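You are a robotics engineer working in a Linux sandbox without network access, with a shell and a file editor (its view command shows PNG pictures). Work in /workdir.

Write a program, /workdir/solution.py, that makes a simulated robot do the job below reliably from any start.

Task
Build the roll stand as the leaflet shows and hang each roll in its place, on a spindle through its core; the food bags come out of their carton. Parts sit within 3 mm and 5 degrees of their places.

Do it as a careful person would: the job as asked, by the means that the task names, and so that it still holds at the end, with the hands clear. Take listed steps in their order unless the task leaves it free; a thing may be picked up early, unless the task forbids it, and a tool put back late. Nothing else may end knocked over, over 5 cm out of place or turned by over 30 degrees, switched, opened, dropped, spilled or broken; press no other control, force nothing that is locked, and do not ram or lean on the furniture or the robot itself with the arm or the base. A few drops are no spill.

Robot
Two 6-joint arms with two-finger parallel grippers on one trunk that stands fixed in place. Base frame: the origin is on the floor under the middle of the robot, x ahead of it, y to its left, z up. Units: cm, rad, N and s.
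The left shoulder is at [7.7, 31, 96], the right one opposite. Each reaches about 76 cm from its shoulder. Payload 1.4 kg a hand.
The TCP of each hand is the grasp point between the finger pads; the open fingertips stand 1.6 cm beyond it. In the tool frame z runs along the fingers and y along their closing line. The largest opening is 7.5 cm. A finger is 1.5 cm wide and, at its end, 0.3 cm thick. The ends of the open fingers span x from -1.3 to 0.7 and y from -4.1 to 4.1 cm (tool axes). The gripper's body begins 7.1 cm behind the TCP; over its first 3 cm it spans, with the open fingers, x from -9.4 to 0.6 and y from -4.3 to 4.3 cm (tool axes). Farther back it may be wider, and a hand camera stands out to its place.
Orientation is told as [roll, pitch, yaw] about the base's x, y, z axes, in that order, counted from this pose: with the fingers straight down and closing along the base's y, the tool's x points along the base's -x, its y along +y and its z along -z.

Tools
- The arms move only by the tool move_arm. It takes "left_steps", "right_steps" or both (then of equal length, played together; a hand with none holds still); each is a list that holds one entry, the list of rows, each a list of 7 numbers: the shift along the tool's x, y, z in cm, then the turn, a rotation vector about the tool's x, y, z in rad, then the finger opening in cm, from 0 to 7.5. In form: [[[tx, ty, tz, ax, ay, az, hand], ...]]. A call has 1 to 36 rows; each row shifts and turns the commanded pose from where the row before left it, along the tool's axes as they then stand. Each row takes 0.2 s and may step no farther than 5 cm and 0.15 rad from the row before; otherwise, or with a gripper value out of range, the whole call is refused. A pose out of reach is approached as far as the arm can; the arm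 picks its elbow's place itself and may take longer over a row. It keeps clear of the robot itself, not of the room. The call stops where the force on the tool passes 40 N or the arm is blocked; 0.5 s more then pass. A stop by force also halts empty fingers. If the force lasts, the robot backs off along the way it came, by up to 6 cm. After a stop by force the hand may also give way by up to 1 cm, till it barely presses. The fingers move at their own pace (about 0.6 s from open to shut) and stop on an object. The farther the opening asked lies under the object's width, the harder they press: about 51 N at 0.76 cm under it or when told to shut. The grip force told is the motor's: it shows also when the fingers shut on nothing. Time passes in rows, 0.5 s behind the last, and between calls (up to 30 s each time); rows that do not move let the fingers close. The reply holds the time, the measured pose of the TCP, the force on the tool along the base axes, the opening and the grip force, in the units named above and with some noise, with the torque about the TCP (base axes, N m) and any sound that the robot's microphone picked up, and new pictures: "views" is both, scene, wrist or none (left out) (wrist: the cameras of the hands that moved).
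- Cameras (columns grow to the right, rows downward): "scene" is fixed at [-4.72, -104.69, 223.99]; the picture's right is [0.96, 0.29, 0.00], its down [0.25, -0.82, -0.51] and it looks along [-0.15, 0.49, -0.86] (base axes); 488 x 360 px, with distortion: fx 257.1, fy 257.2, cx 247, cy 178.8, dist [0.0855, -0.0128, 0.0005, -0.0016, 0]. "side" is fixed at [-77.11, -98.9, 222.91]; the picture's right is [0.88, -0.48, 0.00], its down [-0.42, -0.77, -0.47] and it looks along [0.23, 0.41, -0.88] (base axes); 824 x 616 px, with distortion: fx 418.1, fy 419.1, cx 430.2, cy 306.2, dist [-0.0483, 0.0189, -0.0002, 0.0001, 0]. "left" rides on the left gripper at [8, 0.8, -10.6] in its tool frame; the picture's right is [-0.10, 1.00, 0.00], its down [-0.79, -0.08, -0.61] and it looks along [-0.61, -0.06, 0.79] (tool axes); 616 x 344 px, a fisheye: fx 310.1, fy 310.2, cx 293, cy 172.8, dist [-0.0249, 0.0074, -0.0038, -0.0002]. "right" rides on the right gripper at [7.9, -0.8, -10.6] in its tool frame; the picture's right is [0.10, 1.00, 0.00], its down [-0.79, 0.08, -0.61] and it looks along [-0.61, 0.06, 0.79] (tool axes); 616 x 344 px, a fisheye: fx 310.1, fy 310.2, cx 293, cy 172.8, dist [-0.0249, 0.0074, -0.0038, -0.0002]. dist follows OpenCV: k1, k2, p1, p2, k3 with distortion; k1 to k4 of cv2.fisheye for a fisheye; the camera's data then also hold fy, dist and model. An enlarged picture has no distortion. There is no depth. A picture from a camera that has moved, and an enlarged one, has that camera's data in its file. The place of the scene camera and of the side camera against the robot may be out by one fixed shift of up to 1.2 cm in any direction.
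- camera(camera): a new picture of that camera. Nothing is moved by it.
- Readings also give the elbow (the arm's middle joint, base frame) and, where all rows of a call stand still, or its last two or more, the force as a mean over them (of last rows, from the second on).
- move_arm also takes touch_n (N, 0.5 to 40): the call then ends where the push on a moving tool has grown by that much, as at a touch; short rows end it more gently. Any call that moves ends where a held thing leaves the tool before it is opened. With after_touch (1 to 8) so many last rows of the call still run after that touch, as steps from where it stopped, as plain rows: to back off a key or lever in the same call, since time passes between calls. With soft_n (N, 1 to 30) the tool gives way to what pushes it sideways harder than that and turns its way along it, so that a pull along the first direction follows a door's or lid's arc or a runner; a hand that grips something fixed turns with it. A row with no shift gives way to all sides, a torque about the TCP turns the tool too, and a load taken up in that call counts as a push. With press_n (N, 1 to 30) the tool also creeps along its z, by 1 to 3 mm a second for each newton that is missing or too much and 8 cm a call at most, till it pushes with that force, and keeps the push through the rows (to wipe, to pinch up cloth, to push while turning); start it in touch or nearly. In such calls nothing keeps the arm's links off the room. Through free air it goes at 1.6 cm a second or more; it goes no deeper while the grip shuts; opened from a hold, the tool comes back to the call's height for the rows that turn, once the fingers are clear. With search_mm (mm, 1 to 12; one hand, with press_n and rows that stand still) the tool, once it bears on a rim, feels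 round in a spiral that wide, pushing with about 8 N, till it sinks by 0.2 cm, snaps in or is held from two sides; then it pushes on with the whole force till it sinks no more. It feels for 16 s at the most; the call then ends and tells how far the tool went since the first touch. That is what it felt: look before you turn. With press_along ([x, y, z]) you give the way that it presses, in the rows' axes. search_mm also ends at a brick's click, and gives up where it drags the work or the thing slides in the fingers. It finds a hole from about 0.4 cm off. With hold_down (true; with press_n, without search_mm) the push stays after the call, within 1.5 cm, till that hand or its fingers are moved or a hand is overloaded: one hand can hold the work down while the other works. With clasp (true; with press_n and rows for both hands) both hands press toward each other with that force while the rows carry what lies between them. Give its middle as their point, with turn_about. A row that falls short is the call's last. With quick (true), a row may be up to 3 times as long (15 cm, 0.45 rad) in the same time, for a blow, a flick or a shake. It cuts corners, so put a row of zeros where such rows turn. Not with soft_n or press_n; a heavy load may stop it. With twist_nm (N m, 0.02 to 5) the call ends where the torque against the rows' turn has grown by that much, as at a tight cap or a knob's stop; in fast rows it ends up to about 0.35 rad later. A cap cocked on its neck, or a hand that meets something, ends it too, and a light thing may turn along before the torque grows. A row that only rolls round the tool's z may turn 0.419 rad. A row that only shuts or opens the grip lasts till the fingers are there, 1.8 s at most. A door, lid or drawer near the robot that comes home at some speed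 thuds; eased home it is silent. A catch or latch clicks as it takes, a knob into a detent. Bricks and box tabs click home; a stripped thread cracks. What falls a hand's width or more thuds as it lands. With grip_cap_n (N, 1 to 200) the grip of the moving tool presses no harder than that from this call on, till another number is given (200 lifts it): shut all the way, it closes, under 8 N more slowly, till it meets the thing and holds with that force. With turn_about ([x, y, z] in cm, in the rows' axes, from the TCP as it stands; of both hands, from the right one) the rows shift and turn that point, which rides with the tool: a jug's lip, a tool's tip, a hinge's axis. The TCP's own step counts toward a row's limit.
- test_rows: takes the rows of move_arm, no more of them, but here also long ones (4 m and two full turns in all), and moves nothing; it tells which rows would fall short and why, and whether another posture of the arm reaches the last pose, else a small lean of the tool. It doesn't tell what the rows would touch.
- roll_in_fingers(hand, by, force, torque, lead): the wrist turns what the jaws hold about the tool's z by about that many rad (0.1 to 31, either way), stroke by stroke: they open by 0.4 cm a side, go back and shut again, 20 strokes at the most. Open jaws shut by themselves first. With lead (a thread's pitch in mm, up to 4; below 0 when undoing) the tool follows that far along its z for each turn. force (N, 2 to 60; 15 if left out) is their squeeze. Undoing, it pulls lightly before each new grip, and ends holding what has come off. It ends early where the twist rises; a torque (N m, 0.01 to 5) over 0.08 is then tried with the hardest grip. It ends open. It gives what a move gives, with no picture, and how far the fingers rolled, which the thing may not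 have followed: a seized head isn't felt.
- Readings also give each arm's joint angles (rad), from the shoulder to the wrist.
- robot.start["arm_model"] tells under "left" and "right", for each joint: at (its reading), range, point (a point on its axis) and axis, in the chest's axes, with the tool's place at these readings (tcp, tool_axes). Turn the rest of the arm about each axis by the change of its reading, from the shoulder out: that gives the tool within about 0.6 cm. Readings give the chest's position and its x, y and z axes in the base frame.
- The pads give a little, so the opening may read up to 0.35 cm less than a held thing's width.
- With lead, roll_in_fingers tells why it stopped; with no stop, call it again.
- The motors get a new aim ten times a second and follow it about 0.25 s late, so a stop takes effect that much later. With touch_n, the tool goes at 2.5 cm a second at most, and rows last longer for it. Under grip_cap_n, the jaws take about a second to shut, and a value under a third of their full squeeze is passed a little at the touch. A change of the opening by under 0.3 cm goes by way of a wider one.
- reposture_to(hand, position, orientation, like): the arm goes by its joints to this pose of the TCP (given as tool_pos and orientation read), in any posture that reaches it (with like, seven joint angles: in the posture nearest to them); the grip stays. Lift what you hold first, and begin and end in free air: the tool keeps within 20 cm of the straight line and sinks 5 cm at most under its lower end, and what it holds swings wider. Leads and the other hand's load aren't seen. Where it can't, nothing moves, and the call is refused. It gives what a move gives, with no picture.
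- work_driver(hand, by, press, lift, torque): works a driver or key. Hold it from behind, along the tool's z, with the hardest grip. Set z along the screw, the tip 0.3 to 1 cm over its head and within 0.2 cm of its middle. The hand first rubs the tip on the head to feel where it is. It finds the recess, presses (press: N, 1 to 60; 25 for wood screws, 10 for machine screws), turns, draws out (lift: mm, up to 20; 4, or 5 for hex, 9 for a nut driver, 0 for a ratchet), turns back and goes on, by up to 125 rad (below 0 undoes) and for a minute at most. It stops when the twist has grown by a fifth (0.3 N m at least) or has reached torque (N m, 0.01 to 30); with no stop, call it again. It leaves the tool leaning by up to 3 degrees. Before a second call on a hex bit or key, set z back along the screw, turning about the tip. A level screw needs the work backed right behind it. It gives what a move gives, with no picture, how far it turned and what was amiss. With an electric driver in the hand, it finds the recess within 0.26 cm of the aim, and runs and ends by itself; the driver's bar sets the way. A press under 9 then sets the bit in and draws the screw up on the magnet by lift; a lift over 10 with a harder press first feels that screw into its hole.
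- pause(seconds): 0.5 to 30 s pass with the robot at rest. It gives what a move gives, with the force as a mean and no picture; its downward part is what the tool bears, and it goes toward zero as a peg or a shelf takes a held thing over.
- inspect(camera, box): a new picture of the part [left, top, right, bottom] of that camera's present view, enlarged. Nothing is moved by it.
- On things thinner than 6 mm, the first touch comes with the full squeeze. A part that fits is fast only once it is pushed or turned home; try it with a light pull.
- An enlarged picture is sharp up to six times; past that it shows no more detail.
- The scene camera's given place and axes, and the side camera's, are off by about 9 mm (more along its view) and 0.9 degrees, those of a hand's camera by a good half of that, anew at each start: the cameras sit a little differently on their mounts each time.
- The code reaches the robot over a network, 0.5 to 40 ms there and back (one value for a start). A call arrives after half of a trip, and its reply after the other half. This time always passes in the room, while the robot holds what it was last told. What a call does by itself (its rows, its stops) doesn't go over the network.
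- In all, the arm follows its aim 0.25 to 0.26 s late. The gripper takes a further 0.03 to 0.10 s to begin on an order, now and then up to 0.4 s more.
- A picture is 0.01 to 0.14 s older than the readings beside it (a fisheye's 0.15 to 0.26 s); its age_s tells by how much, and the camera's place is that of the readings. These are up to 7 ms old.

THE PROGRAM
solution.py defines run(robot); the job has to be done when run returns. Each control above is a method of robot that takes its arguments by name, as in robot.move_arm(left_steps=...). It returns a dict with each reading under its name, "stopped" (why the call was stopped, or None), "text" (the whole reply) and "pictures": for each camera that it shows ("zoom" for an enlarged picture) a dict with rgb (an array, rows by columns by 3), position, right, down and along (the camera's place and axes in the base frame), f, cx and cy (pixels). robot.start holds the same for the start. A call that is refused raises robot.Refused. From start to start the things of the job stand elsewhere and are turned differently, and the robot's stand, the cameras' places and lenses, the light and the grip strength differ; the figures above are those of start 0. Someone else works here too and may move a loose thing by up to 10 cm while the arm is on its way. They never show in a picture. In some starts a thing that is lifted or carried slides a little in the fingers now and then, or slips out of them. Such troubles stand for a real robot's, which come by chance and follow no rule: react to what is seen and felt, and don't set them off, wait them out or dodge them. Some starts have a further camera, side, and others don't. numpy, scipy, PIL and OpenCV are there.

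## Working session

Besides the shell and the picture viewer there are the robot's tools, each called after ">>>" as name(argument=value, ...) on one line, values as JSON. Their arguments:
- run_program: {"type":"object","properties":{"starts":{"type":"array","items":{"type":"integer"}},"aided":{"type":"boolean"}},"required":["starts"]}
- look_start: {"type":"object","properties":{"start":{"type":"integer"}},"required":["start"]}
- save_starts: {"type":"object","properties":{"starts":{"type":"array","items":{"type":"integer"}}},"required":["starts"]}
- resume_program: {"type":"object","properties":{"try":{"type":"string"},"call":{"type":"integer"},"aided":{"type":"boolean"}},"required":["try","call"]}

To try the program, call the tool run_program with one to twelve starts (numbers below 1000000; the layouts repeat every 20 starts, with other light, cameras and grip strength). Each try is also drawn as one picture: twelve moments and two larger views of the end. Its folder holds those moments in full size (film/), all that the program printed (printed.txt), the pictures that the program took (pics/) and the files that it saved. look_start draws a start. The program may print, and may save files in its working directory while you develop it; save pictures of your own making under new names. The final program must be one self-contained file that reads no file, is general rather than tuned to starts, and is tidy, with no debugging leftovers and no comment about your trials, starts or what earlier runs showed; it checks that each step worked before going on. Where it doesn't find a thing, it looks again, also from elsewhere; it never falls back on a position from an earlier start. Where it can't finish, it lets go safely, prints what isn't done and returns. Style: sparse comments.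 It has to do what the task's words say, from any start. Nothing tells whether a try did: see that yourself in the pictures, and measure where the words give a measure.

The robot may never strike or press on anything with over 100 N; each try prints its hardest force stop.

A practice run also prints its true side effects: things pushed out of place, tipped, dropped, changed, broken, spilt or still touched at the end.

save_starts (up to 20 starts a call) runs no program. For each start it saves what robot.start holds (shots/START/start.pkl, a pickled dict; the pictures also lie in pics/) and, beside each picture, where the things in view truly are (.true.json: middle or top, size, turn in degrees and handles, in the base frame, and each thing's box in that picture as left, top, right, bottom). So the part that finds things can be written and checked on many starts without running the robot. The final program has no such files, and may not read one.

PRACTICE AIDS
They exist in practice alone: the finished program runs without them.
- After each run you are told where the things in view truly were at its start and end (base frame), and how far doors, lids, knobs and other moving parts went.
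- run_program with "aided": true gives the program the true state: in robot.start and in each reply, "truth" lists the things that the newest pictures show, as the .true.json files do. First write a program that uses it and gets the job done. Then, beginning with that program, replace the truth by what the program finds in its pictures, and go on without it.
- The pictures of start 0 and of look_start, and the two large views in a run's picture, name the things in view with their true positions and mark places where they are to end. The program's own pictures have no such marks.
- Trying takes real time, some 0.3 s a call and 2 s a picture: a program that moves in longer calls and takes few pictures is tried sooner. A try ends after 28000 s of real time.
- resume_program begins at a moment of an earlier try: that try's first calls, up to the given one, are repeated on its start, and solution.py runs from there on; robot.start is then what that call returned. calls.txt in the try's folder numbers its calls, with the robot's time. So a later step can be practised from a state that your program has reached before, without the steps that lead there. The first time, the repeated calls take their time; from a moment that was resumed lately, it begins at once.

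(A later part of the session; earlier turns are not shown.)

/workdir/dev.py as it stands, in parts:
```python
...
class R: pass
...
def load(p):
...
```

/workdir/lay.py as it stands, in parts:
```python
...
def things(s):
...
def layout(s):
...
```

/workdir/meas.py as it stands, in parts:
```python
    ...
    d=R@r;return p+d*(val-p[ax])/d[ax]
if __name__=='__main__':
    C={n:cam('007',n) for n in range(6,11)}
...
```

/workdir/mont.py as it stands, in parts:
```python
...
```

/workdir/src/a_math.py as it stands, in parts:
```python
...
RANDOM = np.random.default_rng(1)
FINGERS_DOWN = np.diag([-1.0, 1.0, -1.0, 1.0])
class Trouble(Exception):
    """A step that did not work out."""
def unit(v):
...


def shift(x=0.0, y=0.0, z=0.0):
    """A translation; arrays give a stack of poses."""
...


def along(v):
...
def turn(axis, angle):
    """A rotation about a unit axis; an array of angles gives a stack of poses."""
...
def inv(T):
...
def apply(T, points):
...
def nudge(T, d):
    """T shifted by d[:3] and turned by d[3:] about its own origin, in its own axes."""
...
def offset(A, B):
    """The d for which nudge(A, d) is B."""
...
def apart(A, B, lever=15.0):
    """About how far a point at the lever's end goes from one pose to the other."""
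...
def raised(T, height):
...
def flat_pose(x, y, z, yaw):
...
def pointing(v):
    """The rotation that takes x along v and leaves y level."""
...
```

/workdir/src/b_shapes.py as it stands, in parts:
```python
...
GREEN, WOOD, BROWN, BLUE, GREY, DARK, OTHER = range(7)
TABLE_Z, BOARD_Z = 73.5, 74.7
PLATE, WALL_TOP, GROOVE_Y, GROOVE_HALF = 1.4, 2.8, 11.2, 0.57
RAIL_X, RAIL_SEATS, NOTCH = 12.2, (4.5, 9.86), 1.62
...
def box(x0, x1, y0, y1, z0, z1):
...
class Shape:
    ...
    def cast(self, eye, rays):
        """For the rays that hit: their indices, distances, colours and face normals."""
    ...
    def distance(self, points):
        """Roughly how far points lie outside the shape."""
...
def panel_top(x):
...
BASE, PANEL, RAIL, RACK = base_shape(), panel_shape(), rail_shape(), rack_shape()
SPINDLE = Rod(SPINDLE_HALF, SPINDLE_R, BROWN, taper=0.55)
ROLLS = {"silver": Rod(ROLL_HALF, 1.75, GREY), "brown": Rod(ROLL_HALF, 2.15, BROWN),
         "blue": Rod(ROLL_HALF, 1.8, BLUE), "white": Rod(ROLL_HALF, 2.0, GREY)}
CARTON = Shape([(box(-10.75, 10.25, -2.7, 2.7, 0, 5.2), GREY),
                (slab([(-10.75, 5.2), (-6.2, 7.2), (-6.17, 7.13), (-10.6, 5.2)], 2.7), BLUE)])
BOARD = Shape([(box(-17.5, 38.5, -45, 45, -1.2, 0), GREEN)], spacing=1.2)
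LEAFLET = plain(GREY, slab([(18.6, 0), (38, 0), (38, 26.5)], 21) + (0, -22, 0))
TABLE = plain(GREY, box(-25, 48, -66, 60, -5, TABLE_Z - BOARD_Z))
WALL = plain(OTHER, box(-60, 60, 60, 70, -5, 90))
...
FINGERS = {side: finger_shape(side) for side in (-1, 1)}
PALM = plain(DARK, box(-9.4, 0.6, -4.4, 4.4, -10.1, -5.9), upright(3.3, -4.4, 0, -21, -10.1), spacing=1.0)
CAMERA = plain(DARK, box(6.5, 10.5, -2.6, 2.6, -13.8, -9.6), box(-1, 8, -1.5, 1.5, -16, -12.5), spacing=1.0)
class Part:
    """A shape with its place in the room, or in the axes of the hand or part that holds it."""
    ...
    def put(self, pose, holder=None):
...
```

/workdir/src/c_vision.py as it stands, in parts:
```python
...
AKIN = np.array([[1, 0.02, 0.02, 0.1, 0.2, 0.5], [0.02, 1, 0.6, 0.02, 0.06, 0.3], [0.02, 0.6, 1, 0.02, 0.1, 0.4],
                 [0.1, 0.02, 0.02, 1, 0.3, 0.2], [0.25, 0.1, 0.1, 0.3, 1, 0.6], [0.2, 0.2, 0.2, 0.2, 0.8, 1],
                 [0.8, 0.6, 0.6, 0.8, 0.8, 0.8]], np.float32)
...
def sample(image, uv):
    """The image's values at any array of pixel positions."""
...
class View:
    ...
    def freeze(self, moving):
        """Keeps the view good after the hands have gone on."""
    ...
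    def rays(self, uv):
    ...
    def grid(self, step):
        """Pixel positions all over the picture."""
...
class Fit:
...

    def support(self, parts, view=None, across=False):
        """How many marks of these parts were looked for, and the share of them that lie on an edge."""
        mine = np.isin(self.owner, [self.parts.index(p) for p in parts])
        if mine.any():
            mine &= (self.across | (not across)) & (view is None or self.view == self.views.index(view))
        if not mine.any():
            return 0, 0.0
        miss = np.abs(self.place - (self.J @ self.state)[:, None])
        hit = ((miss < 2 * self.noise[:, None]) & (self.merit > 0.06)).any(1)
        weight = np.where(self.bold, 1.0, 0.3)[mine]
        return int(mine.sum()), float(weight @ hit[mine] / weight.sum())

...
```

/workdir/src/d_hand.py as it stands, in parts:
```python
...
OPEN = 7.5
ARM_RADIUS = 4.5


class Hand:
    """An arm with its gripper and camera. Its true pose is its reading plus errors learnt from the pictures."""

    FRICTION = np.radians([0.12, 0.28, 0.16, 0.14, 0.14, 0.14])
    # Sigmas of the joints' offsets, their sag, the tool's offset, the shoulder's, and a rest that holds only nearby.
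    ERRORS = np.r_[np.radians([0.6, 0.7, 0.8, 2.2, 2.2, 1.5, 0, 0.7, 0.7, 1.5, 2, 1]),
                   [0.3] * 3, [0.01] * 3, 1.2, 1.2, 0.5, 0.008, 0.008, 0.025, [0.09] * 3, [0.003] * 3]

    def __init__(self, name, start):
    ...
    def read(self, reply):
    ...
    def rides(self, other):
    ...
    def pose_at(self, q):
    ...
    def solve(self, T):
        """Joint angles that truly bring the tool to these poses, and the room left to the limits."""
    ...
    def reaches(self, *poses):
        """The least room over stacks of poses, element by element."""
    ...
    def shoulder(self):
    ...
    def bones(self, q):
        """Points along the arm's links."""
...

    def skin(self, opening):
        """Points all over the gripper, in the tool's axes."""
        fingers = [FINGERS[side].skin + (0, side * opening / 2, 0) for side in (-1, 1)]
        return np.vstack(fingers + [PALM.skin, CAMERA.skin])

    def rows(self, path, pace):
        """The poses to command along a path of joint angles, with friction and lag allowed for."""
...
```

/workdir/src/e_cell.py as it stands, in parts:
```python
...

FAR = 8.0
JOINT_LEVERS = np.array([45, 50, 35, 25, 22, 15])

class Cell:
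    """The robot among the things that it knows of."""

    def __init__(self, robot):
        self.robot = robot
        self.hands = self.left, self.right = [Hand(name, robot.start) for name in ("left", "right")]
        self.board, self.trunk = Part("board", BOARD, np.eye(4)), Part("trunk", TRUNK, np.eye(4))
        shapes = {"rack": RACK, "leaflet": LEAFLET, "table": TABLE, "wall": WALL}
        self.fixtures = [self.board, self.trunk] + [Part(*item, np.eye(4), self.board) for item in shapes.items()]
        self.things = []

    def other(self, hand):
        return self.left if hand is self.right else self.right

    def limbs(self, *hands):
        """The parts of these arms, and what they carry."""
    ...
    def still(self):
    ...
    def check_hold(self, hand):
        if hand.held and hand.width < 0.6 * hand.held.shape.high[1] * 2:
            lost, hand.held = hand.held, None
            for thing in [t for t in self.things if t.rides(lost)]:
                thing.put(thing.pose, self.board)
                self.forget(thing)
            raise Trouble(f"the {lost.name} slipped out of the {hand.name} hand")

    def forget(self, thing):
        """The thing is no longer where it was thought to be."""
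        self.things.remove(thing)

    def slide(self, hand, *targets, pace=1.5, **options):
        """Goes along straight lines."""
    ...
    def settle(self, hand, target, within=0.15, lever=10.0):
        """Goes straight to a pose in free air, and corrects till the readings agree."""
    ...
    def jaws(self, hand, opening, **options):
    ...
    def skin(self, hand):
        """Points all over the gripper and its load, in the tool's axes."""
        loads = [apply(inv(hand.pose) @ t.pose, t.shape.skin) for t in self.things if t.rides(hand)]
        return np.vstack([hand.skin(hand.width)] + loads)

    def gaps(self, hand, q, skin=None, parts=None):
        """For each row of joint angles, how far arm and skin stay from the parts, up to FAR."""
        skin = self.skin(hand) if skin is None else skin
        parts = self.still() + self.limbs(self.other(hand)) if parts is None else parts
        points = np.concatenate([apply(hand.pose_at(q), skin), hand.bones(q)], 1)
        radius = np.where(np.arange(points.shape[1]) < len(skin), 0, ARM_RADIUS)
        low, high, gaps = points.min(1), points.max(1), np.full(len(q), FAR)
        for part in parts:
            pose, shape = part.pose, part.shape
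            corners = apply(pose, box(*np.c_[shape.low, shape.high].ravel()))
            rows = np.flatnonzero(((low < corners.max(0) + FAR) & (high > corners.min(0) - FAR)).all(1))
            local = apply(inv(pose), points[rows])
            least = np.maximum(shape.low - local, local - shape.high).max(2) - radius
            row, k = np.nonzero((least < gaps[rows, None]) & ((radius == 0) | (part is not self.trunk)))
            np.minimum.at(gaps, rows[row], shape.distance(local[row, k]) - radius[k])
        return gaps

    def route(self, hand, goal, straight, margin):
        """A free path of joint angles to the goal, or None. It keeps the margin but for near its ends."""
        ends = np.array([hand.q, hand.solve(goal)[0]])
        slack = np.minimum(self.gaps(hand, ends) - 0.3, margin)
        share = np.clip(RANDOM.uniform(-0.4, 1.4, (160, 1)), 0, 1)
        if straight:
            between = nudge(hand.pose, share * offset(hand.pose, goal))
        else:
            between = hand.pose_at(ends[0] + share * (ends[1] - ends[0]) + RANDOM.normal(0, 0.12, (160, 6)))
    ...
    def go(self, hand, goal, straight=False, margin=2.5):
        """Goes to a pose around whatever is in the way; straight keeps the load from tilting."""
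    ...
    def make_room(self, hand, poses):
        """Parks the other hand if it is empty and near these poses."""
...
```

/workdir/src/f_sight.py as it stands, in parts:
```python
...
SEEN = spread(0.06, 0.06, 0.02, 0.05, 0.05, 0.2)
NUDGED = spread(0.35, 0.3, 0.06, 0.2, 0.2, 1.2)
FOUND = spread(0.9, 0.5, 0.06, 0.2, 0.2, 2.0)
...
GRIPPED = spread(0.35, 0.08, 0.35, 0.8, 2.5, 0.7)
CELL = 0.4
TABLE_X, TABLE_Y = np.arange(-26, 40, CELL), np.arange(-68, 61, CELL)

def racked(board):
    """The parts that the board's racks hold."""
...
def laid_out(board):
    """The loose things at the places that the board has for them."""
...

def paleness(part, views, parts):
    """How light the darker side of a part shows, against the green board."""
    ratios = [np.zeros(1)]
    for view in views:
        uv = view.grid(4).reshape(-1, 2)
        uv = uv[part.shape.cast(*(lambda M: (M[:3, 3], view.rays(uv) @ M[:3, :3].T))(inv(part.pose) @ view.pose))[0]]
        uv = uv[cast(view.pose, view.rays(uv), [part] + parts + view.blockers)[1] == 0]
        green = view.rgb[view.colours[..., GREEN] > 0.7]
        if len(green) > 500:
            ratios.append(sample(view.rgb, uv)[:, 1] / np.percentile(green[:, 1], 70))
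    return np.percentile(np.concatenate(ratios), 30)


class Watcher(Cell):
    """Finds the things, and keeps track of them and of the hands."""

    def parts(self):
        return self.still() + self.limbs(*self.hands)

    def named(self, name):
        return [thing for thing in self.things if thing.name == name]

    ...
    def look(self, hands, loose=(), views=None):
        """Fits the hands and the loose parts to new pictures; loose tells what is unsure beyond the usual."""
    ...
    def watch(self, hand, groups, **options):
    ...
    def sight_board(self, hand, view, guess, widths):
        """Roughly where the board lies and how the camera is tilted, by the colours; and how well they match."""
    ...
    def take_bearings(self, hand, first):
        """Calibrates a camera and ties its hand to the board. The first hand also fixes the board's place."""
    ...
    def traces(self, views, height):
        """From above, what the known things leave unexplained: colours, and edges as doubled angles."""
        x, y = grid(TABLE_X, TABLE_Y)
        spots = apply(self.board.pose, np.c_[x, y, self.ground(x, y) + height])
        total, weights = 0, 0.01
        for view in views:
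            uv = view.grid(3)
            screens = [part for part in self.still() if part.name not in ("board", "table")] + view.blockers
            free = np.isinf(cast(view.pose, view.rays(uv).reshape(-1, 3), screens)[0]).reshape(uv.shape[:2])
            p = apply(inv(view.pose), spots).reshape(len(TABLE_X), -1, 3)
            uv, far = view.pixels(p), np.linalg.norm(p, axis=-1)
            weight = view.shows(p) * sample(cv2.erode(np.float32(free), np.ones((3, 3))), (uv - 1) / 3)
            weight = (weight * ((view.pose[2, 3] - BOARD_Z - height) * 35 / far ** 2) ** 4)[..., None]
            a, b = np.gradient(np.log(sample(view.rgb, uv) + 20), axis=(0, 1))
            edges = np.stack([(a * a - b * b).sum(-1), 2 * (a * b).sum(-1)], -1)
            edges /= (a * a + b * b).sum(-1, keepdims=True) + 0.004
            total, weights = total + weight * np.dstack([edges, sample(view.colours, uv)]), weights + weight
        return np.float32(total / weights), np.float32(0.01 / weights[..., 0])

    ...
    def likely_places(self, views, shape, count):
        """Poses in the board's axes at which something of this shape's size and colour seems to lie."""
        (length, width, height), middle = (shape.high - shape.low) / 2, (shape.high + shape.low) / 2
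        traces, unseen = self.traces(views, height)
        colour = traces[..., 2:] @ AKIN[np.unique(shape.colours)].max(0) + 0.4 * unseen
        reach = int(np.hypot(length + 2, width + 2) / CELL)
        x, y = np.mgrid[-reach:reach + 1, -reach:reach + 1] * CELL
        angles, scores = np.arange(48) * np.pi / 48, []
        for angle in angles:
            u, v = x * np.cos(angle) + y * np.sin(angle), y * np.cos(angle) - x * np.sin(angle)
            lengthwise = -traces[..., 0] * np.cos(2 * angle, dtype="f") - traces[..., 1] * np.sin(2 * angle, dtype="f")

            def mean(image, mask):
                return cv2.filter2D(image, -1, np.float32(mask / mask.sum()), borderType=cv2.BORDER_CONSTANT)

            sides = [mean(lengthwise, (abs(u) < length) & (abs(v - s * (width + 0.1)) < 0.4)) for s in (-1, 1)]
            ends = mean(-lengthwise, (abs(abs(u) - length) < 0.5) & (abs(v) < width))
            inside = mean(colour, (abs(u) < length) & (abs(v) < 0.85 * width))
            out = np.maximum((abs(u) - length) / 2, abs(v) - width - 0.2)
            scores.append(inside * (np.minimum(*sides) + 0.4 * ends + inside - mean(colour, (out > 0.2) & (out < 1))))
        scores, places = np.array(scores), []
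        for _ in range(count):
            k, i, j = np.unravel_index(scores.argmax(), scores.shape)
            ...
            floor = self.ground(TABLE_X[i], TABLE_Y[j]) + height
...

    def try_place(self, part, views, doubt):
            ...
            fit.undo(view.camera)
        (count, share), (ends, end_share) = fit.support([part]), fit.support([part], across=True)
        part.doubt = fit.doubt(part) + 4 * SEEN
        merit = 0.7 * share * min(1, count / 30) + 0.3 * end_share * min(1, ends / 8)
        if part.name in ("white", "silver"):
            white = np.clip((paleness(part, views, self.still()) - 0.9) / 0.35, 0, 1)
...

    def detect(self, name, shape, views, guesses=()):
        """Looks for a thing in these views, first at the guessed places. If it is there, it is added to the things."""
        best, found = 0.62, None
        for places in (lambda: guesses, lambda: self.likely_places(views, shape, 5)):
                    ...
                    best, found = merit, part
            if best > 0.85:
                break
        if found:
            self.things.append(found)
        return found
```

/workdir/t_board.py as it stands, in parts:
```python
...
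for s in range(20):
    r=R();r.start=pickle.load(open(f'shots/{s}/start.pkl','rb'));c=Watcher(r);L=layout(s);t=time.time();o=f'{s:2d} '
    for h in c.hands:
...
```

View /workdir/v/a.png

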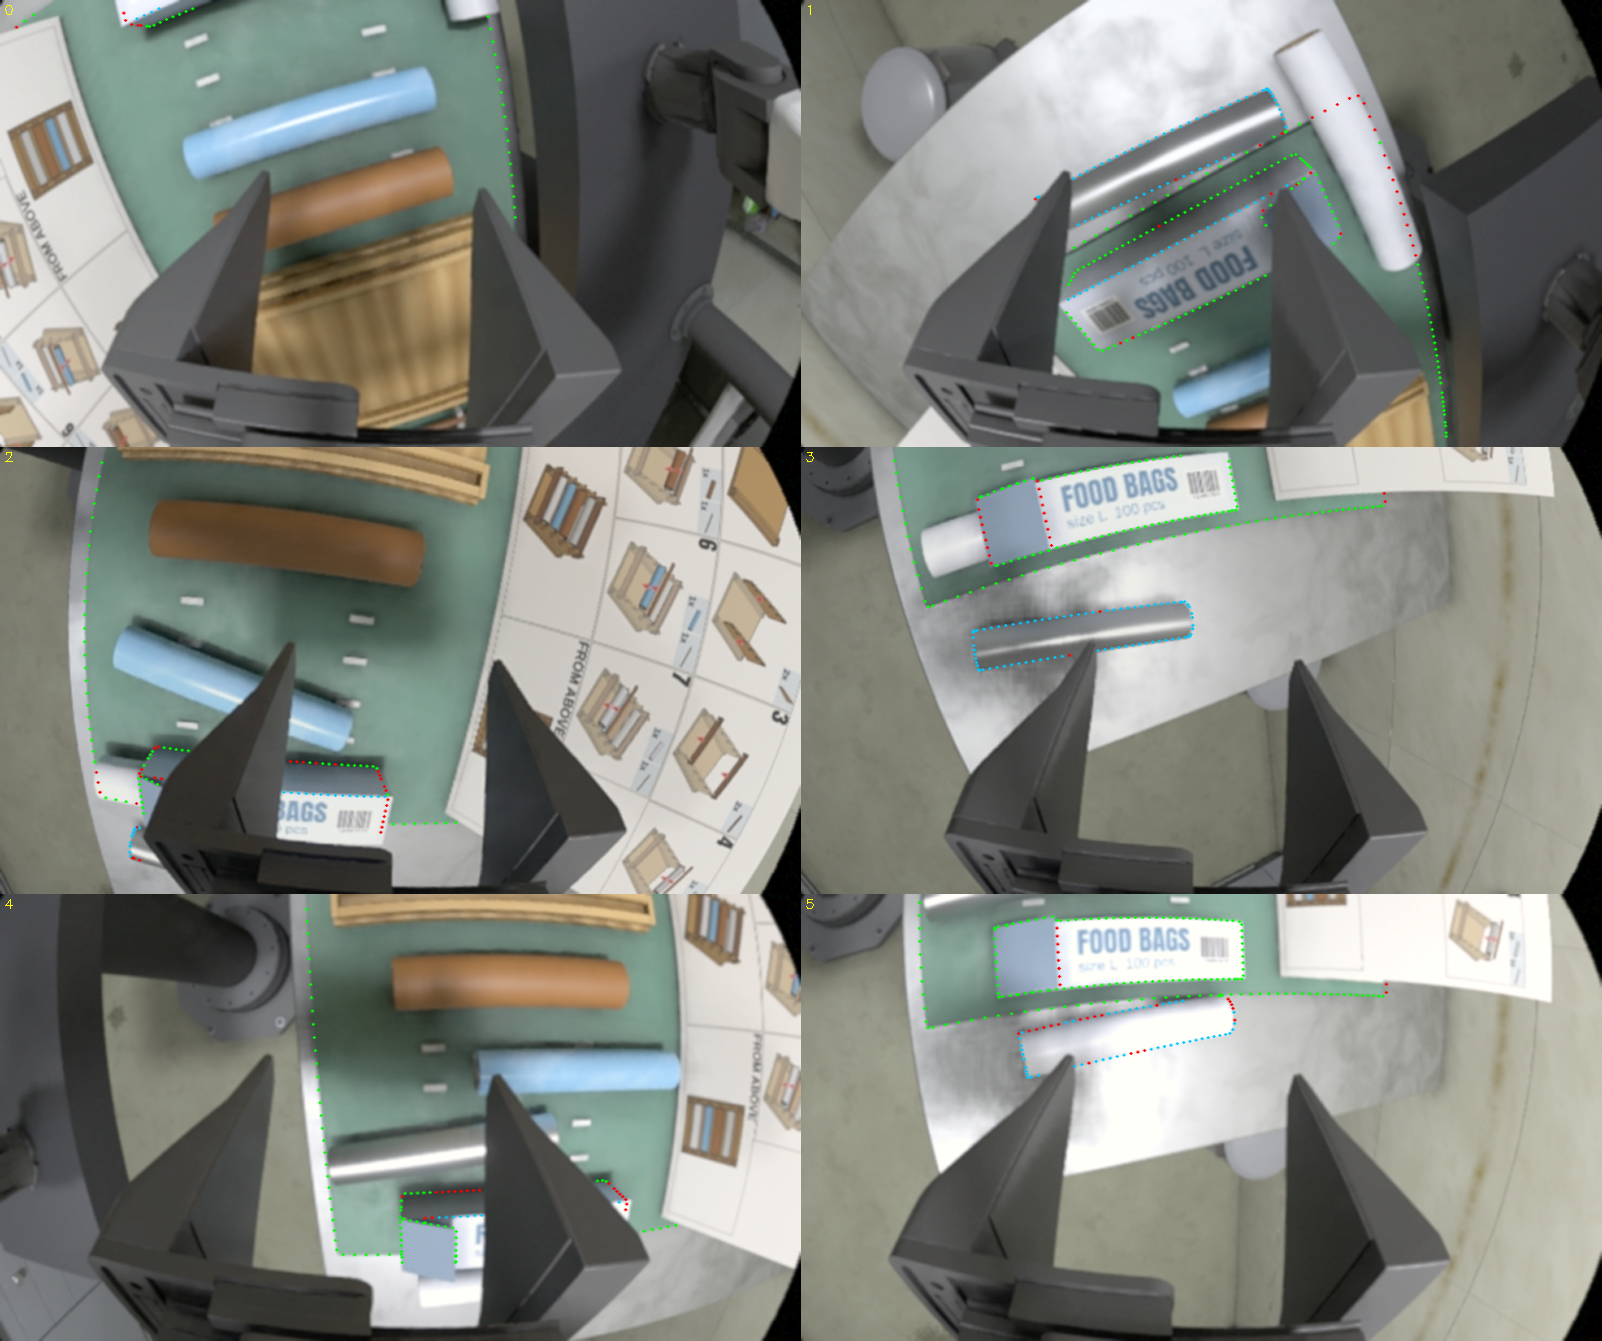

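```bash
cd /workdir && python3 - <<'E'
p='/workdir/src/b_shapes.py';s=open(p).read()
s=s.replace("box(-25, 48, -66, 60, -5","box(-21, 48, -64, 60, -5").replace("(-6.2, 7.2), (-6.17, 7.13)","(-6.4, 7.2), (-6.37, 7.13)")
open(p,'w').write(s)
p='/workdir/src/f_sight.py';s=open(p).read()
a=s.index("            screens = [part for part in self.still() if part.name not in");b=s.index("            p = apply(inv(view.pose), spots).reshape")
s=s[:a]+'''            which = cast(view.pose, view.rays(uv).reshape(-1, 3), self.still() + view.blockers)[1].reshape(uv.shape[:2])
            free = sum(cv2.erode(np.float32(which == k), np.ones((3, 3))) for k, part in enumerate(self.still())
                       if part.name in ("board", "table"))
'''+s[b:]
s=s.replace("sample(cv2.erode(np.float32(free), np.ones((3, 3))), (uv - 1) / 3)","sample(free, (uv - 1) / 3) ** 2")
s=s.replace("TABLE_X, TABLE_Y = np.arange(-26, 40, CELL), np.arange(-68, 61, CELL)","TABLE_X, TABLE_Y = np.arange(-26, 40, CELL), np.arange(-66, 61, CELL)")
s=s.replace("        scores, places = np.array(scores), []\n","        scores, places = np.array(scores) * (TABLE_X > BOARD.low[0])[:, None], []\n")
s=s.replace("(count, share), (ends, end_share) = fit.support([part]), fit.support([part], across=True)","(count, share), (ends, end_share) = (fit.support([part], across=a, clear=0.2) for a in (False, True))")
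open(p,'w').write(s)
p='/workdir/src/c_vision.py';s=open(p).read()
s=s.replace("def support(self, parts, view=None, across=False):","def support(self, parts, view=None, across=False, clear=0.08):")
s=s.replace("hit = ((miss < 2 * self.noise[:, None]) & (self.merit > 0.06)).any(1)","hit = ((miss < 2 * self.noise[:, None]) * np.minimum(1, self.merit / clear)).max(1)")
open(p,'w').write(s)
E
python3 t_det.py 16 19 10 17 15 | grep -v "base\|brown" | cut -c1-190
```

```text
16 carton 2.9s (0.3,-40.7,0):0.71 (-0.2,-40.7,-180):0.49 (-7.4,-40.7,0):0.28 (-7.8,-40.7,-180):0.40 (-4.6,-40.7,0):0.31 (-5.0,-40.7,-180):0.46 (0.3,-40.7,0):0.69 (0.1,-40.7,180):0.51 (5.3,-4
16 blue 1.6s (-3.0,-31.0,164):0.89 (-3.0,-31.0,164):0.89 (-3.0,-31.0,164):0.90 (-8.9,-29.3,165):0.36 (-2.7,-29.0,-1):0.39
16 white 2.3s (-5.5,-40.7,0):0.84p1.47 (-4.3,-51.4,171):0.35p0.74 (-8.9,-47.0,0):0.29p0.96 (-3.4,-47.0,0):0.30p0.91 (2.2,-47.7,-0):0.37p1.41 (-4.1,-51.1,154):0.23p0.77
16 silver 2.2s (-4.3,-51.6,171):0.94p0.75 (-9.0,-46.7,0):0.50p0.98 (-3.5,-46.7,0):0.66p0.94 (-4.2,-51.4,156):0.47p0.75 (-9.2,-50.9,171):0.44p0.79
19 carton 2.2s (0.3,-40.7,-0):0.87 (-0.2,-40.7,-180):0.68 (-15.7,-41.7,93):0.35 (-15.7,-42.1,-87):0.41 (6.2,-40.7,-0):0.47 (5.3,-40.7,-180):0.43 (-1.5,-26.5,172):0.13 (1.3,-25.5,-7):0.10 (1.
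19 blue 1.6s (-0.0,-26.1,0):0.97 (-0.0,-26.1,0):0.97 (0.0,-26.1,0):0.99 (-4.4,-26.1,0):0.39 (5.2,-26.1,0):0.44
19 white 1.7s (-6.2,-40.5,-1):0.14p1.05 (-14.7,-41.2,94):0.98p1.88 (-1.7,-47.5,-0):0.45p0.87 (-14.7,-41.5,93):0.97p1.88 (-15.7,-41.4,87):0.56p1.72 (-15.1,-35.3,94):0.21p0.91
19 silver 1.6s (-1.8,-47.9,-5):0.88p0.85 (-3.4,-47.8,175):0.74p0.85 (-1.8,-48.0,175):0.80p0.85 (-4.4,-48.0,7):0.63p0.89 (1.2,-47.5,5):0.56p0.89
10 carton 2.8s (0.4,-40.7,-0):0.83 (-0.1,-40.7,180):0.51 (0.4,-40.7,-0):0.82 (0.1,-40.7,180):0.52 (0.9,-33.7,-0):0.18 (0.4,-33.6,179):0.19 (4.9,-40.7,-0):0.36 (4.7,-40.7,180):0.29 (0.3,-40.7
10 blue 1.9s (-0.1,-33.4,-0):0.74 (4.5,-26.7,9):0.78 (-0.0,-33.4,-0):0.74 (-2.3,-33.4,-0):0.33 (2.1,-27.1,9):0.46
10 white 2.2s (-6.3,-40.6,-1):0.09p1.02 (-0.0,-33.3,0):0.33p0.78 (-14.9,-39.6,88):0.99p1.93 (-0.0,-33.3,0):0.32p0.78 (-2.3,-33.3,0):0.16p0.78 (4.2,-33.2,-0):0.14p0.83
10 silver 2.1s (-0.1,-33.4,-0):0.81p0.84 (-0.1,-33.4,-0):0.81p0.84 (-2.4,-33.3,-0):0.44p0.82 (4.2,-33.4,-0):0.34p0.86 (-5.1,-33.4,-0):0.46p0.83
17 carton 2.4s (0.3,-40.7,-0):0.82 (-0.3,-40.7,180):0.67 (0.3,-40.7,-0):0.80 (-0.2,-40.7,180):0.67 (0.3,-40.7,-0):0.81 (-0.3,-40.7,180):0.67 (-3.9,-40.7,-0):0.27 (-5.0,-40.7,180):0.30 (6.0,-
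17 blue 1.6s (6.4,-26.5,-0):0.87 (8.7,-26.5,-0):0.53 (5.4,-26.5,-0):0.56 (11.3,-26.5,0):0.52 (2.0,-26.5,-0):0.51
17 white 2.2s (-5.3,-40.9,0):0.01p0.97 (-8.0,-33.1,6):0.21p0.69 (-12.6,-33.4,9):0.17p0.65 (-12.4,-33.1,180):0.17p0.68 (-6.5,-32.8,8):0.23p0.67 (-9.6,-32.5,17):0.12p0.68
17 silver 1.9s (-8.2,-33.4,7):0.55p0.72 (-12.6,-33.8,6):0.44p0.68 (-6.5,-33.2,7):0.72p0.70 (-8.2,-33.3,-179):0.46p0.69 (1.0,-48.0,3):0.38p1.42
15 carton 2.6s (0.5,-40.7,-0):0.73 (0.2,-40.7,-180):0.54 (5.7,-40.7,0):0.35 (5.2,-40.7,-180):0.28 (-0.9,-32.8,-0):0.15 (0.6,-34.0,-179):0.14 (0.2,-40.7,-180):0.54 (0.5,-40.7,-0):0.74 (-5.1,-
15 blue 1.6s (-0.0,-26.1,0):0.95 (-0.0,-26.1,0):0.95 (-0.0,-26.1,0):0.96 (3.6,-26.1,0):0.45 (7.9,-26.1,0):0.47
15 white 0.2s (-5.5,-40.6,0):0.90p1.71
15 silver 2.0s (-0.0,-33.4,0):0.77p0.80 (-0.0,-33.4,180):0.74p0.80 (-0.0,-33.4,0):0.77p0.80 (0.0,-34.0,9):0.40p0.72 (-0.0,-33.9,167):0.23p0.71
```

```bash
cd /workdir
python3 - <<'E'
p='/workdir/src/f_sight.py';s=open(p).read()
a=s.index("def paleness(");b=s.index("class Watcher")
s=s[:a]+'''def likeness(part, views, parts):
    """How far the pixels that should show a part have its colour, up to 1. White is told from silver by its light."""
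    colours, lights = [np.zeros(1)], [np.zeros(1)]
    for view in views:
        uv = view.grid(4).reshape(-1, 2)
        uv = uv[cast(view.pose, view.rays(uv), [part])[1] == 0]
        uv = uv[cast(view.pose, view.rays(uv), [part] + parts + view.blockers)[1] == 0]
        colours.append(sample(view.colours, uv) @ (AKIN[np.unique(part.shape.colours)].max(0) > 0.55))
        green = view.rgb[view.colours[..., GREEN] > 0.7]
        if len(green) > 500:
            lights.append(sample(view.rgb, uv)[:, 1] / np.percentile(green[:, 1], 70))
    white = np.clip((np.percentile(np.concatenate(lights), 30) - 0.9) / 0.35, 0, 1)
    return min(1, np.concatenate(colours).mean() / 0.5) * {"white": white, "silver": 1 - white}.get(part.name, 1)


'''+s[b:]
a=s.index('''        if part.name in ("white", "silver"):''');b=s.index("    def detect(self")
s=s[:a]+'''        return merit * (0.5 + 0.5 * likeness(part, views, self.still()))

'''+s[b:]
s=s.replace("best, found = 0.62, None","best, found = 0.6, None").replace("if best > 0.85:","if best > 0.8:")
s=s.replace('''        if found:
            self.things.append(found)
        return found
''','''        if found:
            self.things.append(found)
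        return found

    def scan(self, region):
        """Adds a view of this part of the table to the recent ones."""
        patch = self.patch(*region)
        hand = min(self.hands, key=lambda h: np.linalg.norm(patch.mean(0) - h.shoulder()) + 25 * bool(h.held))
        if not hand.held:
            self.jaws(hand, OPEN)
        self.make_room(hand, (along(patch.mean(0) + 15 * Z) @ FINGERS_DOWN)[None])
        self.watch(hand, [patch], span=(28, 44), margin=5.0, steep=0.85, unlike=self.recent)
        fit = self.look([hand])
        if fit.good:
            self.recent = self.recent[-5:] + [fit.views[0].freeze(self.limbs(*self.hands))]

    def find(self, name, shape, guesses):
        """Looks for a thing in the recent views, then from one place after another, outward from the first guess."""
        x, y = np.clip(guesses[0][:2, 3], (-6, -48), (12, 44))
        regions = sorted(REGIONS, key=lambda r: abs(np.mean(r[2:]) - y))
        for region in [(x - 16, x + 16, y - 13, y + 13)] * 2 + regions[:2] + regions + [None]:
            found = self.recent and self.detect(name, shape, self.recent, guesses)
            if found:
                return found
            if region:
                self.scan(region)
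        raise Trouble(f"the {name} is not to be found")

    def find_board(self):
        guess = flat_pose(47, 0, BOARD_Z, 0)
        sights = [self.sight_board(hand, hand.lens, guess, (22, 28, 0.25)) for hand in self.hands]
        self.board.place = max(sights, key=lambda sight: sight[2])[0]
        self.things = racked(self.board)
        self.recent = [self.take_bearings(self.left, True), self.take_bearings(self.right, False)]

    def place_trunk(self):
        """The room's axes are tied to the board; this puts the robot's body where the shoulders are in them."""
        left, right = self.left.shoulder(), self.right.shoulder()
        middle = (left + right - self.left.chain.points[0] - self.right.chain.points[0]) / 2
        self.trunk.place = flat_pose(*middle[:2], 0, np.arctan2(right[0] - left[0], left[1] - right[1]))
''')
s=s.replace('''CELL = 0.4
''','''REGIONS = [(-20, 14, -58, -34), (-20, 16, -42, -14), (-17, 17, -17, 17), (-17, 17, 14, 44), (-17, 20, 38, 57),
           (12, 36, 0, 44)]
CELL = 0.4
''')
s=s.replace('''    def parts(self):
        return self.still()''','''    def __init__(self, robot):
        super().__init__(robot)
        self.recent = []

    def forget(self, thing):
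        super().forget(thing)
        self.recent = []

    def parts(self):
        return self.still()''')
open(p,'w').write(s)

p='/workdir/src/e_cell.py';s=open(p).read()
a=s.index("        points = np.concatenate([apply(hand.pose_at(q), skin)");b=s.index("    def route(self")
s=s[:a]+'''        bones = clearance(hand.bones(q), [part for part in parts if part is not self.trunk], ARM_RADIUS)
        return np.minimum(clearance(apply(hand.pose_at(q), skin), parts), bones)

'''+s[b:]
s=s.replace('''class Cell:''','''def clearance(points, parts, radius=0.0):
    """For each set of balls of this radius, how far it stays from the parts, up to FAR."""
    gaps = np.full(len(points), FAR + radius)
    low, high = points.min(1) - gaps[:, None], points.max(1) + gaps[:, None]
    for part in parts:
        pose, shape = part.pose, part.shape
        corners = apply(pose, box(*np.c_[shape.low, shape.high].ravel()))
        rows = np.flatnonzero(((low < corners.max(0)) & (high > corners.min(0))).all(1))
        local = apply(inv(pose), points[rows])
        row, k = np.nonzero(np.maximum(shape.low - local, local - shape.high).max(2) < gaps[rows, None])
        for some in np.array_split(np.arange(len(row)), len(row) // 5000 + 1):
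            np.minimum.at(gaps, rows[row[some]], shape.distance(local[row[some], k[some]]))
    return gaps - radius


class Cell:''')
s=s.replace("FAR = 8.0","FAR = 7.5")
s=s.replace("            lost, hand.held = hand.held, None\n","            lost, hand.held = hand.held, None\n")
s=s.replace('''        self.things.remove(thing)
''','''        self.things.remove(thing)
        self.missing.append(thing)
''').replace("        self.things = []\n","        self.things, self.missing = [], []\n")
open(p,'w').write(s)
p='/workdir/src/d_hand.py';s=open(p).read()
s=s.replace('''    def skin(self, opening):
        """Points all over the gripper, in the tool's axes."""
        fingers = [FINGERS[side].skin + (0, side * opening / 2, 0) for side in (-1, 1)]
        return np.vstack(fingers + [PALM.skin, CAMERA.skin])

''','')
s=s.replace('''class Hand:''','''def finger_skin(opening):
    return np.vstack([FINGERS[side].skin + (0, side * opening / 2, 0) for side in (-1, 1)])


class Hand:''').replace("ARM_RADIUS = 4.5\n","ARM_RADIUS = 4.5\nBODY_SKIN = np.vstack([PALM.skin, CAMERA.skin])\n")
open(p,'w').write(s)
p='/workdir/src/e_cell.py';s=open(p).read()
s=s.replace("np.vstack([hand.skin(hand.width)] + loads)","np.vstack([finger_skin(hand.width), BODY_SKIN] + loads)")
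open(p,'w').write(s)
E
cat > src/g_skills.py <<'E'


# ---------------------------------------------------------------- handling

TOUCH = 22
SQUEEZE = {"carton": 14, "silver": 35, "brown": 35, "blue": 35, "white": 35}


def grips(xs, zs, leans, spins=0.0, best=(0.0, 0.2), weights=(0.06, 0.6)):
    """Tool poses across a part, in its axes, and what each costs for straying from the best x and lean."""
    x, z, lean, flip, spin = grid(xs, zs, leans, (0, np.pi), spins)
    poses = turn(X, spin) @ shift(x, 0, z) @ turn(Z, flip) @ turn(Y, -lean) @ FINGERS_DOWN
    return poses, weights[0] * abs(x - best[0]) + weights[1] * abs(lean - best[1]) + 0.8 * abs(spin)


def usual_grips(part):
    leans = np.arange(-0.2, 0.91, 0.1)
    if part.shape is PANEL:
        xs = (-10.3, -6.5, -5.6, -4.7, -1.2, 0, 1.2, 4.7, 5.6)
        poses, cost = grips(xs, 0, leans, best=(1.5, 0.3))
        return shift(z=panel_top(poses[:, 0, 3]) - 2.4) @ poses, cost
    if part.shape is RAIL:
        return grips(np.arange(-8, 8.1, 1), 2.1, leans)
    if part.shape is CARTON:
        return grips(np.arange(-4, 4.1, 1), 3.4, leans, best=(-2, 0.2))
    if part.shape is SPINDLE:
        return grips(np.arange(-8, 8.1, 2), 0.85, leans)
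    return grips(np.arange(-4, 4.1, 1), 0.5, leans[:9], (-0.4, -0.2, 0, 0.2, 0.4), best=(0, 0.35), weights=(0.15, 0.8))


def girth(part):
    return 2 * part.shape.high[1]


def backed(poses, distance):
    """Tool poses moved as nearly upward as the fingers' pads allow."""
    closing = poses[..., :3, 1]
    return along(unit(Z - closing * closing[..., 2:]) * np.asarray(distance)[..., None]) @ poses


def upright_rod(pose):
    """A rod's pose with its z upward."""
    return along(pose[:3, 3]) @ pointing(pose[:3, 0])


class Worker(Watcher):
    """Picks things up and puts them where they belong."""

    def ease(self, hand, poses, part, play, rise):
        """How well the hand can come down onto the part at these tool poses: 1 is well, 0 is not at all."""
        q = hand.solve(poses)[0]
        ease = np.minimum(hand.reaches(poses, backed(poses, rise)) / 0.12, 1)
        k = np.flatnonzero(ease > 0)
        if len(k):
            around = [p for p in self.still() if not p.rides(part)]
            fingers = finger_skin(min(girth(part) + play, OPEN))
            ease[k] = np.minimum(ease[k], clearance(apply(poses[k], fingers), around) / 0.4)
            k = k[ease[k] > 0]
        if len(k):
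            ease[k] = np.minimum(ease[k], (self.gaps(hand, q[k], BODY_SKIN, around) - 0.4) / 1.8)
        return ease

    def choose(self, hand, part, options, goals=(), play=1.2, rise=6.0):
        """The best of these grips, and its merit. Each goal is a stack of poses of which the part has to get to one."""
        poses, cost = options
        stages = [part.pose[None]] + list(goals)
        room = np.min([hand.reaches(stage[:, None] @ poses).max(0) for stage in stages], axis=0)
        k = np.flatnonzero(room > 0.01)
        k = k[np.argsort(cost[k] - 2 * np.minimum(room[k] / 0.12, 1) + RANDOM.uniform(0, 0.1, len(k)))]
        best = None, -np.inf
        for some in np.array_split(k, len(k) // 40 + 1):
            if not len(some) or 2 - cost[some].min() < best[1]:
                continue
            ease = np.minimum((clearance(apply(poses[some], BODY_SKIN), [Part("", part.shape, shift())]) - 0.4), 1)
            for stage in stages:
                live = np.flatnonzero(ease > 0.05)
                tools = (stage[:, None] @ poses[some[live]]).reshape(-1, 4, 4)
                ease[live] = np.minimum(ease[live], self.ease(hand, tools, part, play, rise).reshape(len(stage), -1).max(0))
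            merit = np.where(ease > 0.12, 2 * ease - cost[some], -np.inf)
            best = max(best, (poses[some[merit.argmax()]], merit.max()), key=lambda pair: pair[1])
        return best

    def recheck(self, hands, part, doubt=NUDGED):
        """Looks at a part and tells whether it is about where it was thought to be."""
        before = part.place
        fit = self.look(hands, {part: doubt})
        (count, share), (ends, end_share) = fit.support([part]), fit.support([part], across=True)
        if count >= 12 and share > 0.55 and (end_share > 0.35 or ends < 5):
            return True
        part.place = before
        return False

    def confirm(self, hand, part):
        """Makes sure of a part's pose, if need be from other places. Tells whether the hand has stayed put."""
        if self.recheck([hand], part):
            return True
        for _ in range(2):
            ends = np.array_split(apply(part.pose, part.shape.skin[np.argsort(part.shape.skin[:, 0])][::5]), 2)
            self.watch(hand, ends, span=(22, 34), steep=0.8, unlike=[hand.lens])
            if self.recheck([hand], part, FOUND):
                return False
        for thing in [t for t in self.things if t.rides(part)]:
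            thing.put(thing.pose, self.board)
            self.forget(thing)
        raise Trouble(f"the {part.name} is not where it was")

    def close_on(self, hand, part, grasp, play=1.2):
        """Looks at the part from just over it, comes down and shuts the fingers on it."""
        self.jaws(hand, OPEN)
        heights = np.arange(2.0, 12.0, 0.5)
        over = backed(part.pose @ grasp, heights)
        free = clearance(apply(over, finger_skin(OPEN)), self.still()) > 1.3
        free &= clearance(apply(over, finger_skin(0.0)), [part]) > 1.3
        height = heights[np.argmax(free)]
        self.go(hand, backed(part.pose @ grasp, height + 1))
        for _ in range(3):
            self.settle(hand, backed(part.pose @ grasp, height), 0.5)
            if not self.confirm(hand, part):
                self.go(hand, backed(part.pose @ grasp, height))
                self.look([hand], {part: SEEN})
                break
            if apart(hand.pose, backed(part.pose @ grasp, height), 10) < 1.2:
                break
        self.jaws(hand, girth(part) + play)
        target = part.pose @ grasp
        self.settle(hand, backed(target, height - 0.8), 0.25)
        if self.slide(hand, backed(target, 0.15), touch_n=TOUCH):
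            self.slide(hand, backed(target, height))
            raise Trouble(f"the fingers met something on their way to the {part.name}")
        self.settle(hand, target, 0.2, 5)
        self.jaws(hand, 0, grip_cap_n=SQUEEZE.get(part.name, 200))
        if abs(hand.width + 0.1 - girth(part)) > 0.3 + 0.06 * girth(part):
            self.jaws(hand, girth(part) + play)
            self.slide(hand, backed(hand.pose, height))
            raise Trouble(f"the fingers did not close on the {part.name}")
        return nudge(grasp, offset(grasp, inv(part.pose) @ hand.pose) * (1, 0, 1, 0, 1, 0))

    def take(self, hand, part, grasp, play=1.2):
        grasp = self.close_on(hand, part, grasp, play)
        part.holder, part.place, part.doubt, hand.held = hand, inv(grasp), SEEN, part
        self.recent = []

    def lift(self, hand, height):
        if self.slide(hand, raised(hand.pose, height), touch_n=30):
            raise Trouble(f"the {hand.held.name} is caught")

    def let_go(self, hand, part, holder, play=1.0):
        """Opens the fingers and draws them off the part."""
        part.put(part.pose, holder)
        hand.held, self.recent = None, []
        self.jaws(hand, girth(part) + play, grip_cap_n=200)
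        heights = np.arange(1.5, 9.0, 0.5)
        free = clearance(apply(backed(hand.pose, heights), finger_skin(0.0)), self.still()) > 1.5
        height = heights[np.argmax(free) if free.any() else -1]
        if self.slide(hand, backed(hand.pose, height), touch_n=TOUCH):
            raise Trouble(f"the {hand.name} hand is caught at the {part.name}")

    def carrying(self, hand, part, pose):
        """The tool pose that brings a held part to this pose."""
        return pose @ inv(part.pose) @ hand.pose

    def put_down(self, hand, pose):
        """Sets the held part down at this pose on the board or the table."""
        part = hand.held
        self.go(hand, self.carrying(hand, part, raised(pose, 3.5)), straight=True)
        self.look([hand], {part: SEEN})
        self.settle(hand, self.carrying(hand, part, raised(pose, 1.0)), 0.3)
        self.slide(hand, self.carrying(hand, part, raised(pose, -0.1)), free=False, touch_n=TOUCH)
        if isinstance(part.shape, Rod):
            part.put(upright_rod(part.pose), hand)
        self.let_go(hand, part, self.board)
        part.doubt = NUDGED
E
cat > t_reach.py <<'E'
from dev import *
import sys
def cell(s,cls=None):
    r=R();r.start=pickle.load(open(f'shots/{s}/start.pkl','rb'));c=(cls or Worker)(r);L=layout(s)
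    c.board.place=flat_pose(*L['org'],BOARD_Z,L['yaw']);c.things=racked(c.board)
    by=L['byaw'];by=by-np.pi if by>np.pi/4 else by
    c.base=Part('base',BASE,None);c.base.put(flat_pose(*L['base'],BOARD_Z,by),c.board);c.things.append(c.base)
    for t in L['T']:
        n=t['name'];y=np.radians(t['yaw'])
        for k in ROLLS:
            if n.startswith(k): p=Part(k,ROLLS[k],None);p.put(flat_pose(*t['centre'],y),c.board);c.things.append(p)
        if 'spindle' in n and t['centre'][2]<75: c.named('spindle')[2].put(flat_pose(*t['centre'],y),c.board)
    c.things.append(laid_out(c.board)[1]);return c
if __name__=='__main__':
  for s in range(20):
    c=cell(s);t=time.time();o=f"{s:2d} {c.base.pose[:2,3].round()} ";B=c.base.pose
    def f(h,p,goal): 
        g,m=c.choose(h,p,usual_grips(p),[goal]);return '  - ' if g is None or m==-np.inf else f'{m:4.1f}'
    P=c.named('panel');seats=[B@shift(0,y,PLATE) for y in(-GROOVE_Y,GROOVE_Y)]
    o+='R '+f(c.left,P[0],seats[0][None])+' L '+f(c.left,P[0],seats[1][None])
    P[0].put(seats[1],c.base);o+=' relay '+f(c.right,P[0],seats[0][None])
    P[0].put(seats[0],c.base);P[1].put(seats[1],c.base);Q=c.named('rail')
    def rs(k): return c.base.pose@shift((-RAIL_X,RAIL_X)[k],0,PLATE+RAIL_SEATS[k]-NOTCH)@turn(Z,[np.pi/2,-np.pi/2])
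    o+=' front '+f(c.left,Q[0],rs(0))+' rear'
    for d in(0,3,6,9,12):
        c.base.put(shift(-d)@B,c.board);o+=' '+f(c.left,Q[1],rs(1))
    o+=' relay'
    for d in(0,3,6,9,12):
        c.base.put(shift(-d)@B,c.board);Q[0].put(rs(0)[0],c.base);o+=' '+f(c.right,Q[0],rs(1))
    print(o,f'{time.time()-t:.0f}s',flush=True)
E
python3 t_reach.py
```

```text
 0 [56.  0.] R  1.3 L  1.9 relay  1.3 front  2.0 rear   -    -    -    -   1.2 relay   -    -    -    -   1.2 0s
 1 [43.  6.] R  2.0 L  2.0 relay  1.4 front  2.0 rear  1.6  1.8  1.9  2.0  2.0 relay   -   1.4  1.5  1.3  0.2 1s
 2 [46. -8.] R   -  L  2.0 relay  1.9 front  2.0 rear   -   0.7  1.4  1.6  1.7 relay   -   0.8  1.6  1.9  2.0 1s
 3 [52.  2.] R  1.4 L  2.0 relay  1.4 front  2.0 rear   -    -   0.7  1.5  1.7 relay   -    -    -   0.8  1.5 1s
 4 [43. -1.] R  1.7 L  2.0 relay  1.9 front  2.0 rear  1.4  1.6  1.8  1.9  1.9 relay -0.2  1.5  1.8  1.8  0.9 1s
 5 [46.  4.] R  1.9 L  2.0 relay  1.3 front  2.0 rear   -   1.3  1.6  1.9  2.0 relay   -   1.2  1.5  1.6  1.0 1s
 6 [46.  8.] R  1.9 L  2.0 relay  1.2 front  2.0 rear   -   1.5  1.8  1.9  2.0 relay   -  -0.1  1.4  1.5  1.0 1s
 7 [ 52. -14.] R   -  L  1.8 relay  1.9 front  1.8 rear   -    -    -    -   0.7 relay   -    -    -   1.5  1.9 1s
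 8 [48. -3.] R  1.4 L  2.0 relay  1.8 front  2.0 rear   -    -   1.3  1.5  1.8 relay   -   1.2  1.6  1.8  1.9 1s
 9 [35. 11.] R  2.0 L  2.0 relay   -  front  2.0 rear  2.0  2.0  2.0  2.0  2.0 relay  1.5 -0.1   -    -    -  1s
10 [ 41. -13.] R   -  L  2.0 relay  2.0 front  2.0 rear  0.0  1.3  1.5  1.6  1.7 relay  1.8  1.9  2.0  1.1   -  1s
11 [51. 11.] R  1.9 L  2.0 relay   -  front  2.0 rear   -    -    -   1.6  1.9 relay   -    -    -   0.8  1.5 1s
12 [46. 12.] R  2.0 L  2.0 relay   -  front  2.0 rear   -   1.1  1.8  2.0  2.0 relay   -    -   1.2  1.5  0.9 1s
13 [52.  2.] R  1.4 L  2.0 relay  1.4 front  2.0 rear   -    -  -0.1  1.5  1.7 relay   -    -    -   0.0  1.5 1s
14 [44. -5.] R  1.4 L  2.0 relay  1.9 front  2.0 rear   -   1.4  1.6  1.8  1.9 relay  1.5  1.7  1.9  2.0  1.0 1s
15 [47. -6.] R  2.0 L  1.0 relay   -  front  2.0 rear   -  -0.6  0.7  0.3  0.6 relay  1.9  1.9  2.0  2.0  2.0 1s
16 [45. -3.] R  1.5 L  2.0 relay  1.8 front  2.0 rear   -   1.4  1.6  1.8  1.9 relay -0.4  1.5  1.8  1.9  1.0 1s
17 [54.  0.] R  1.4 L  2.0 relay  1.3 front  2.0 rear   -    -    -    -   1.4 relay   -    -    -    -   1.5 0s
18 [51.  3.] R  1.5 L  2.0 relay  1.4 front  2.0 rear   -    -   0.8  1.5  1.8 relay   -    -    -   0.8  1.5 1s
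19 [34. -5.] R  1.8 L  2.0 relay  2.0 front  1.7 rear  1.8  1.9  1.9  2.0  2.0 relay  1.6   -    -    -    -  1s
```

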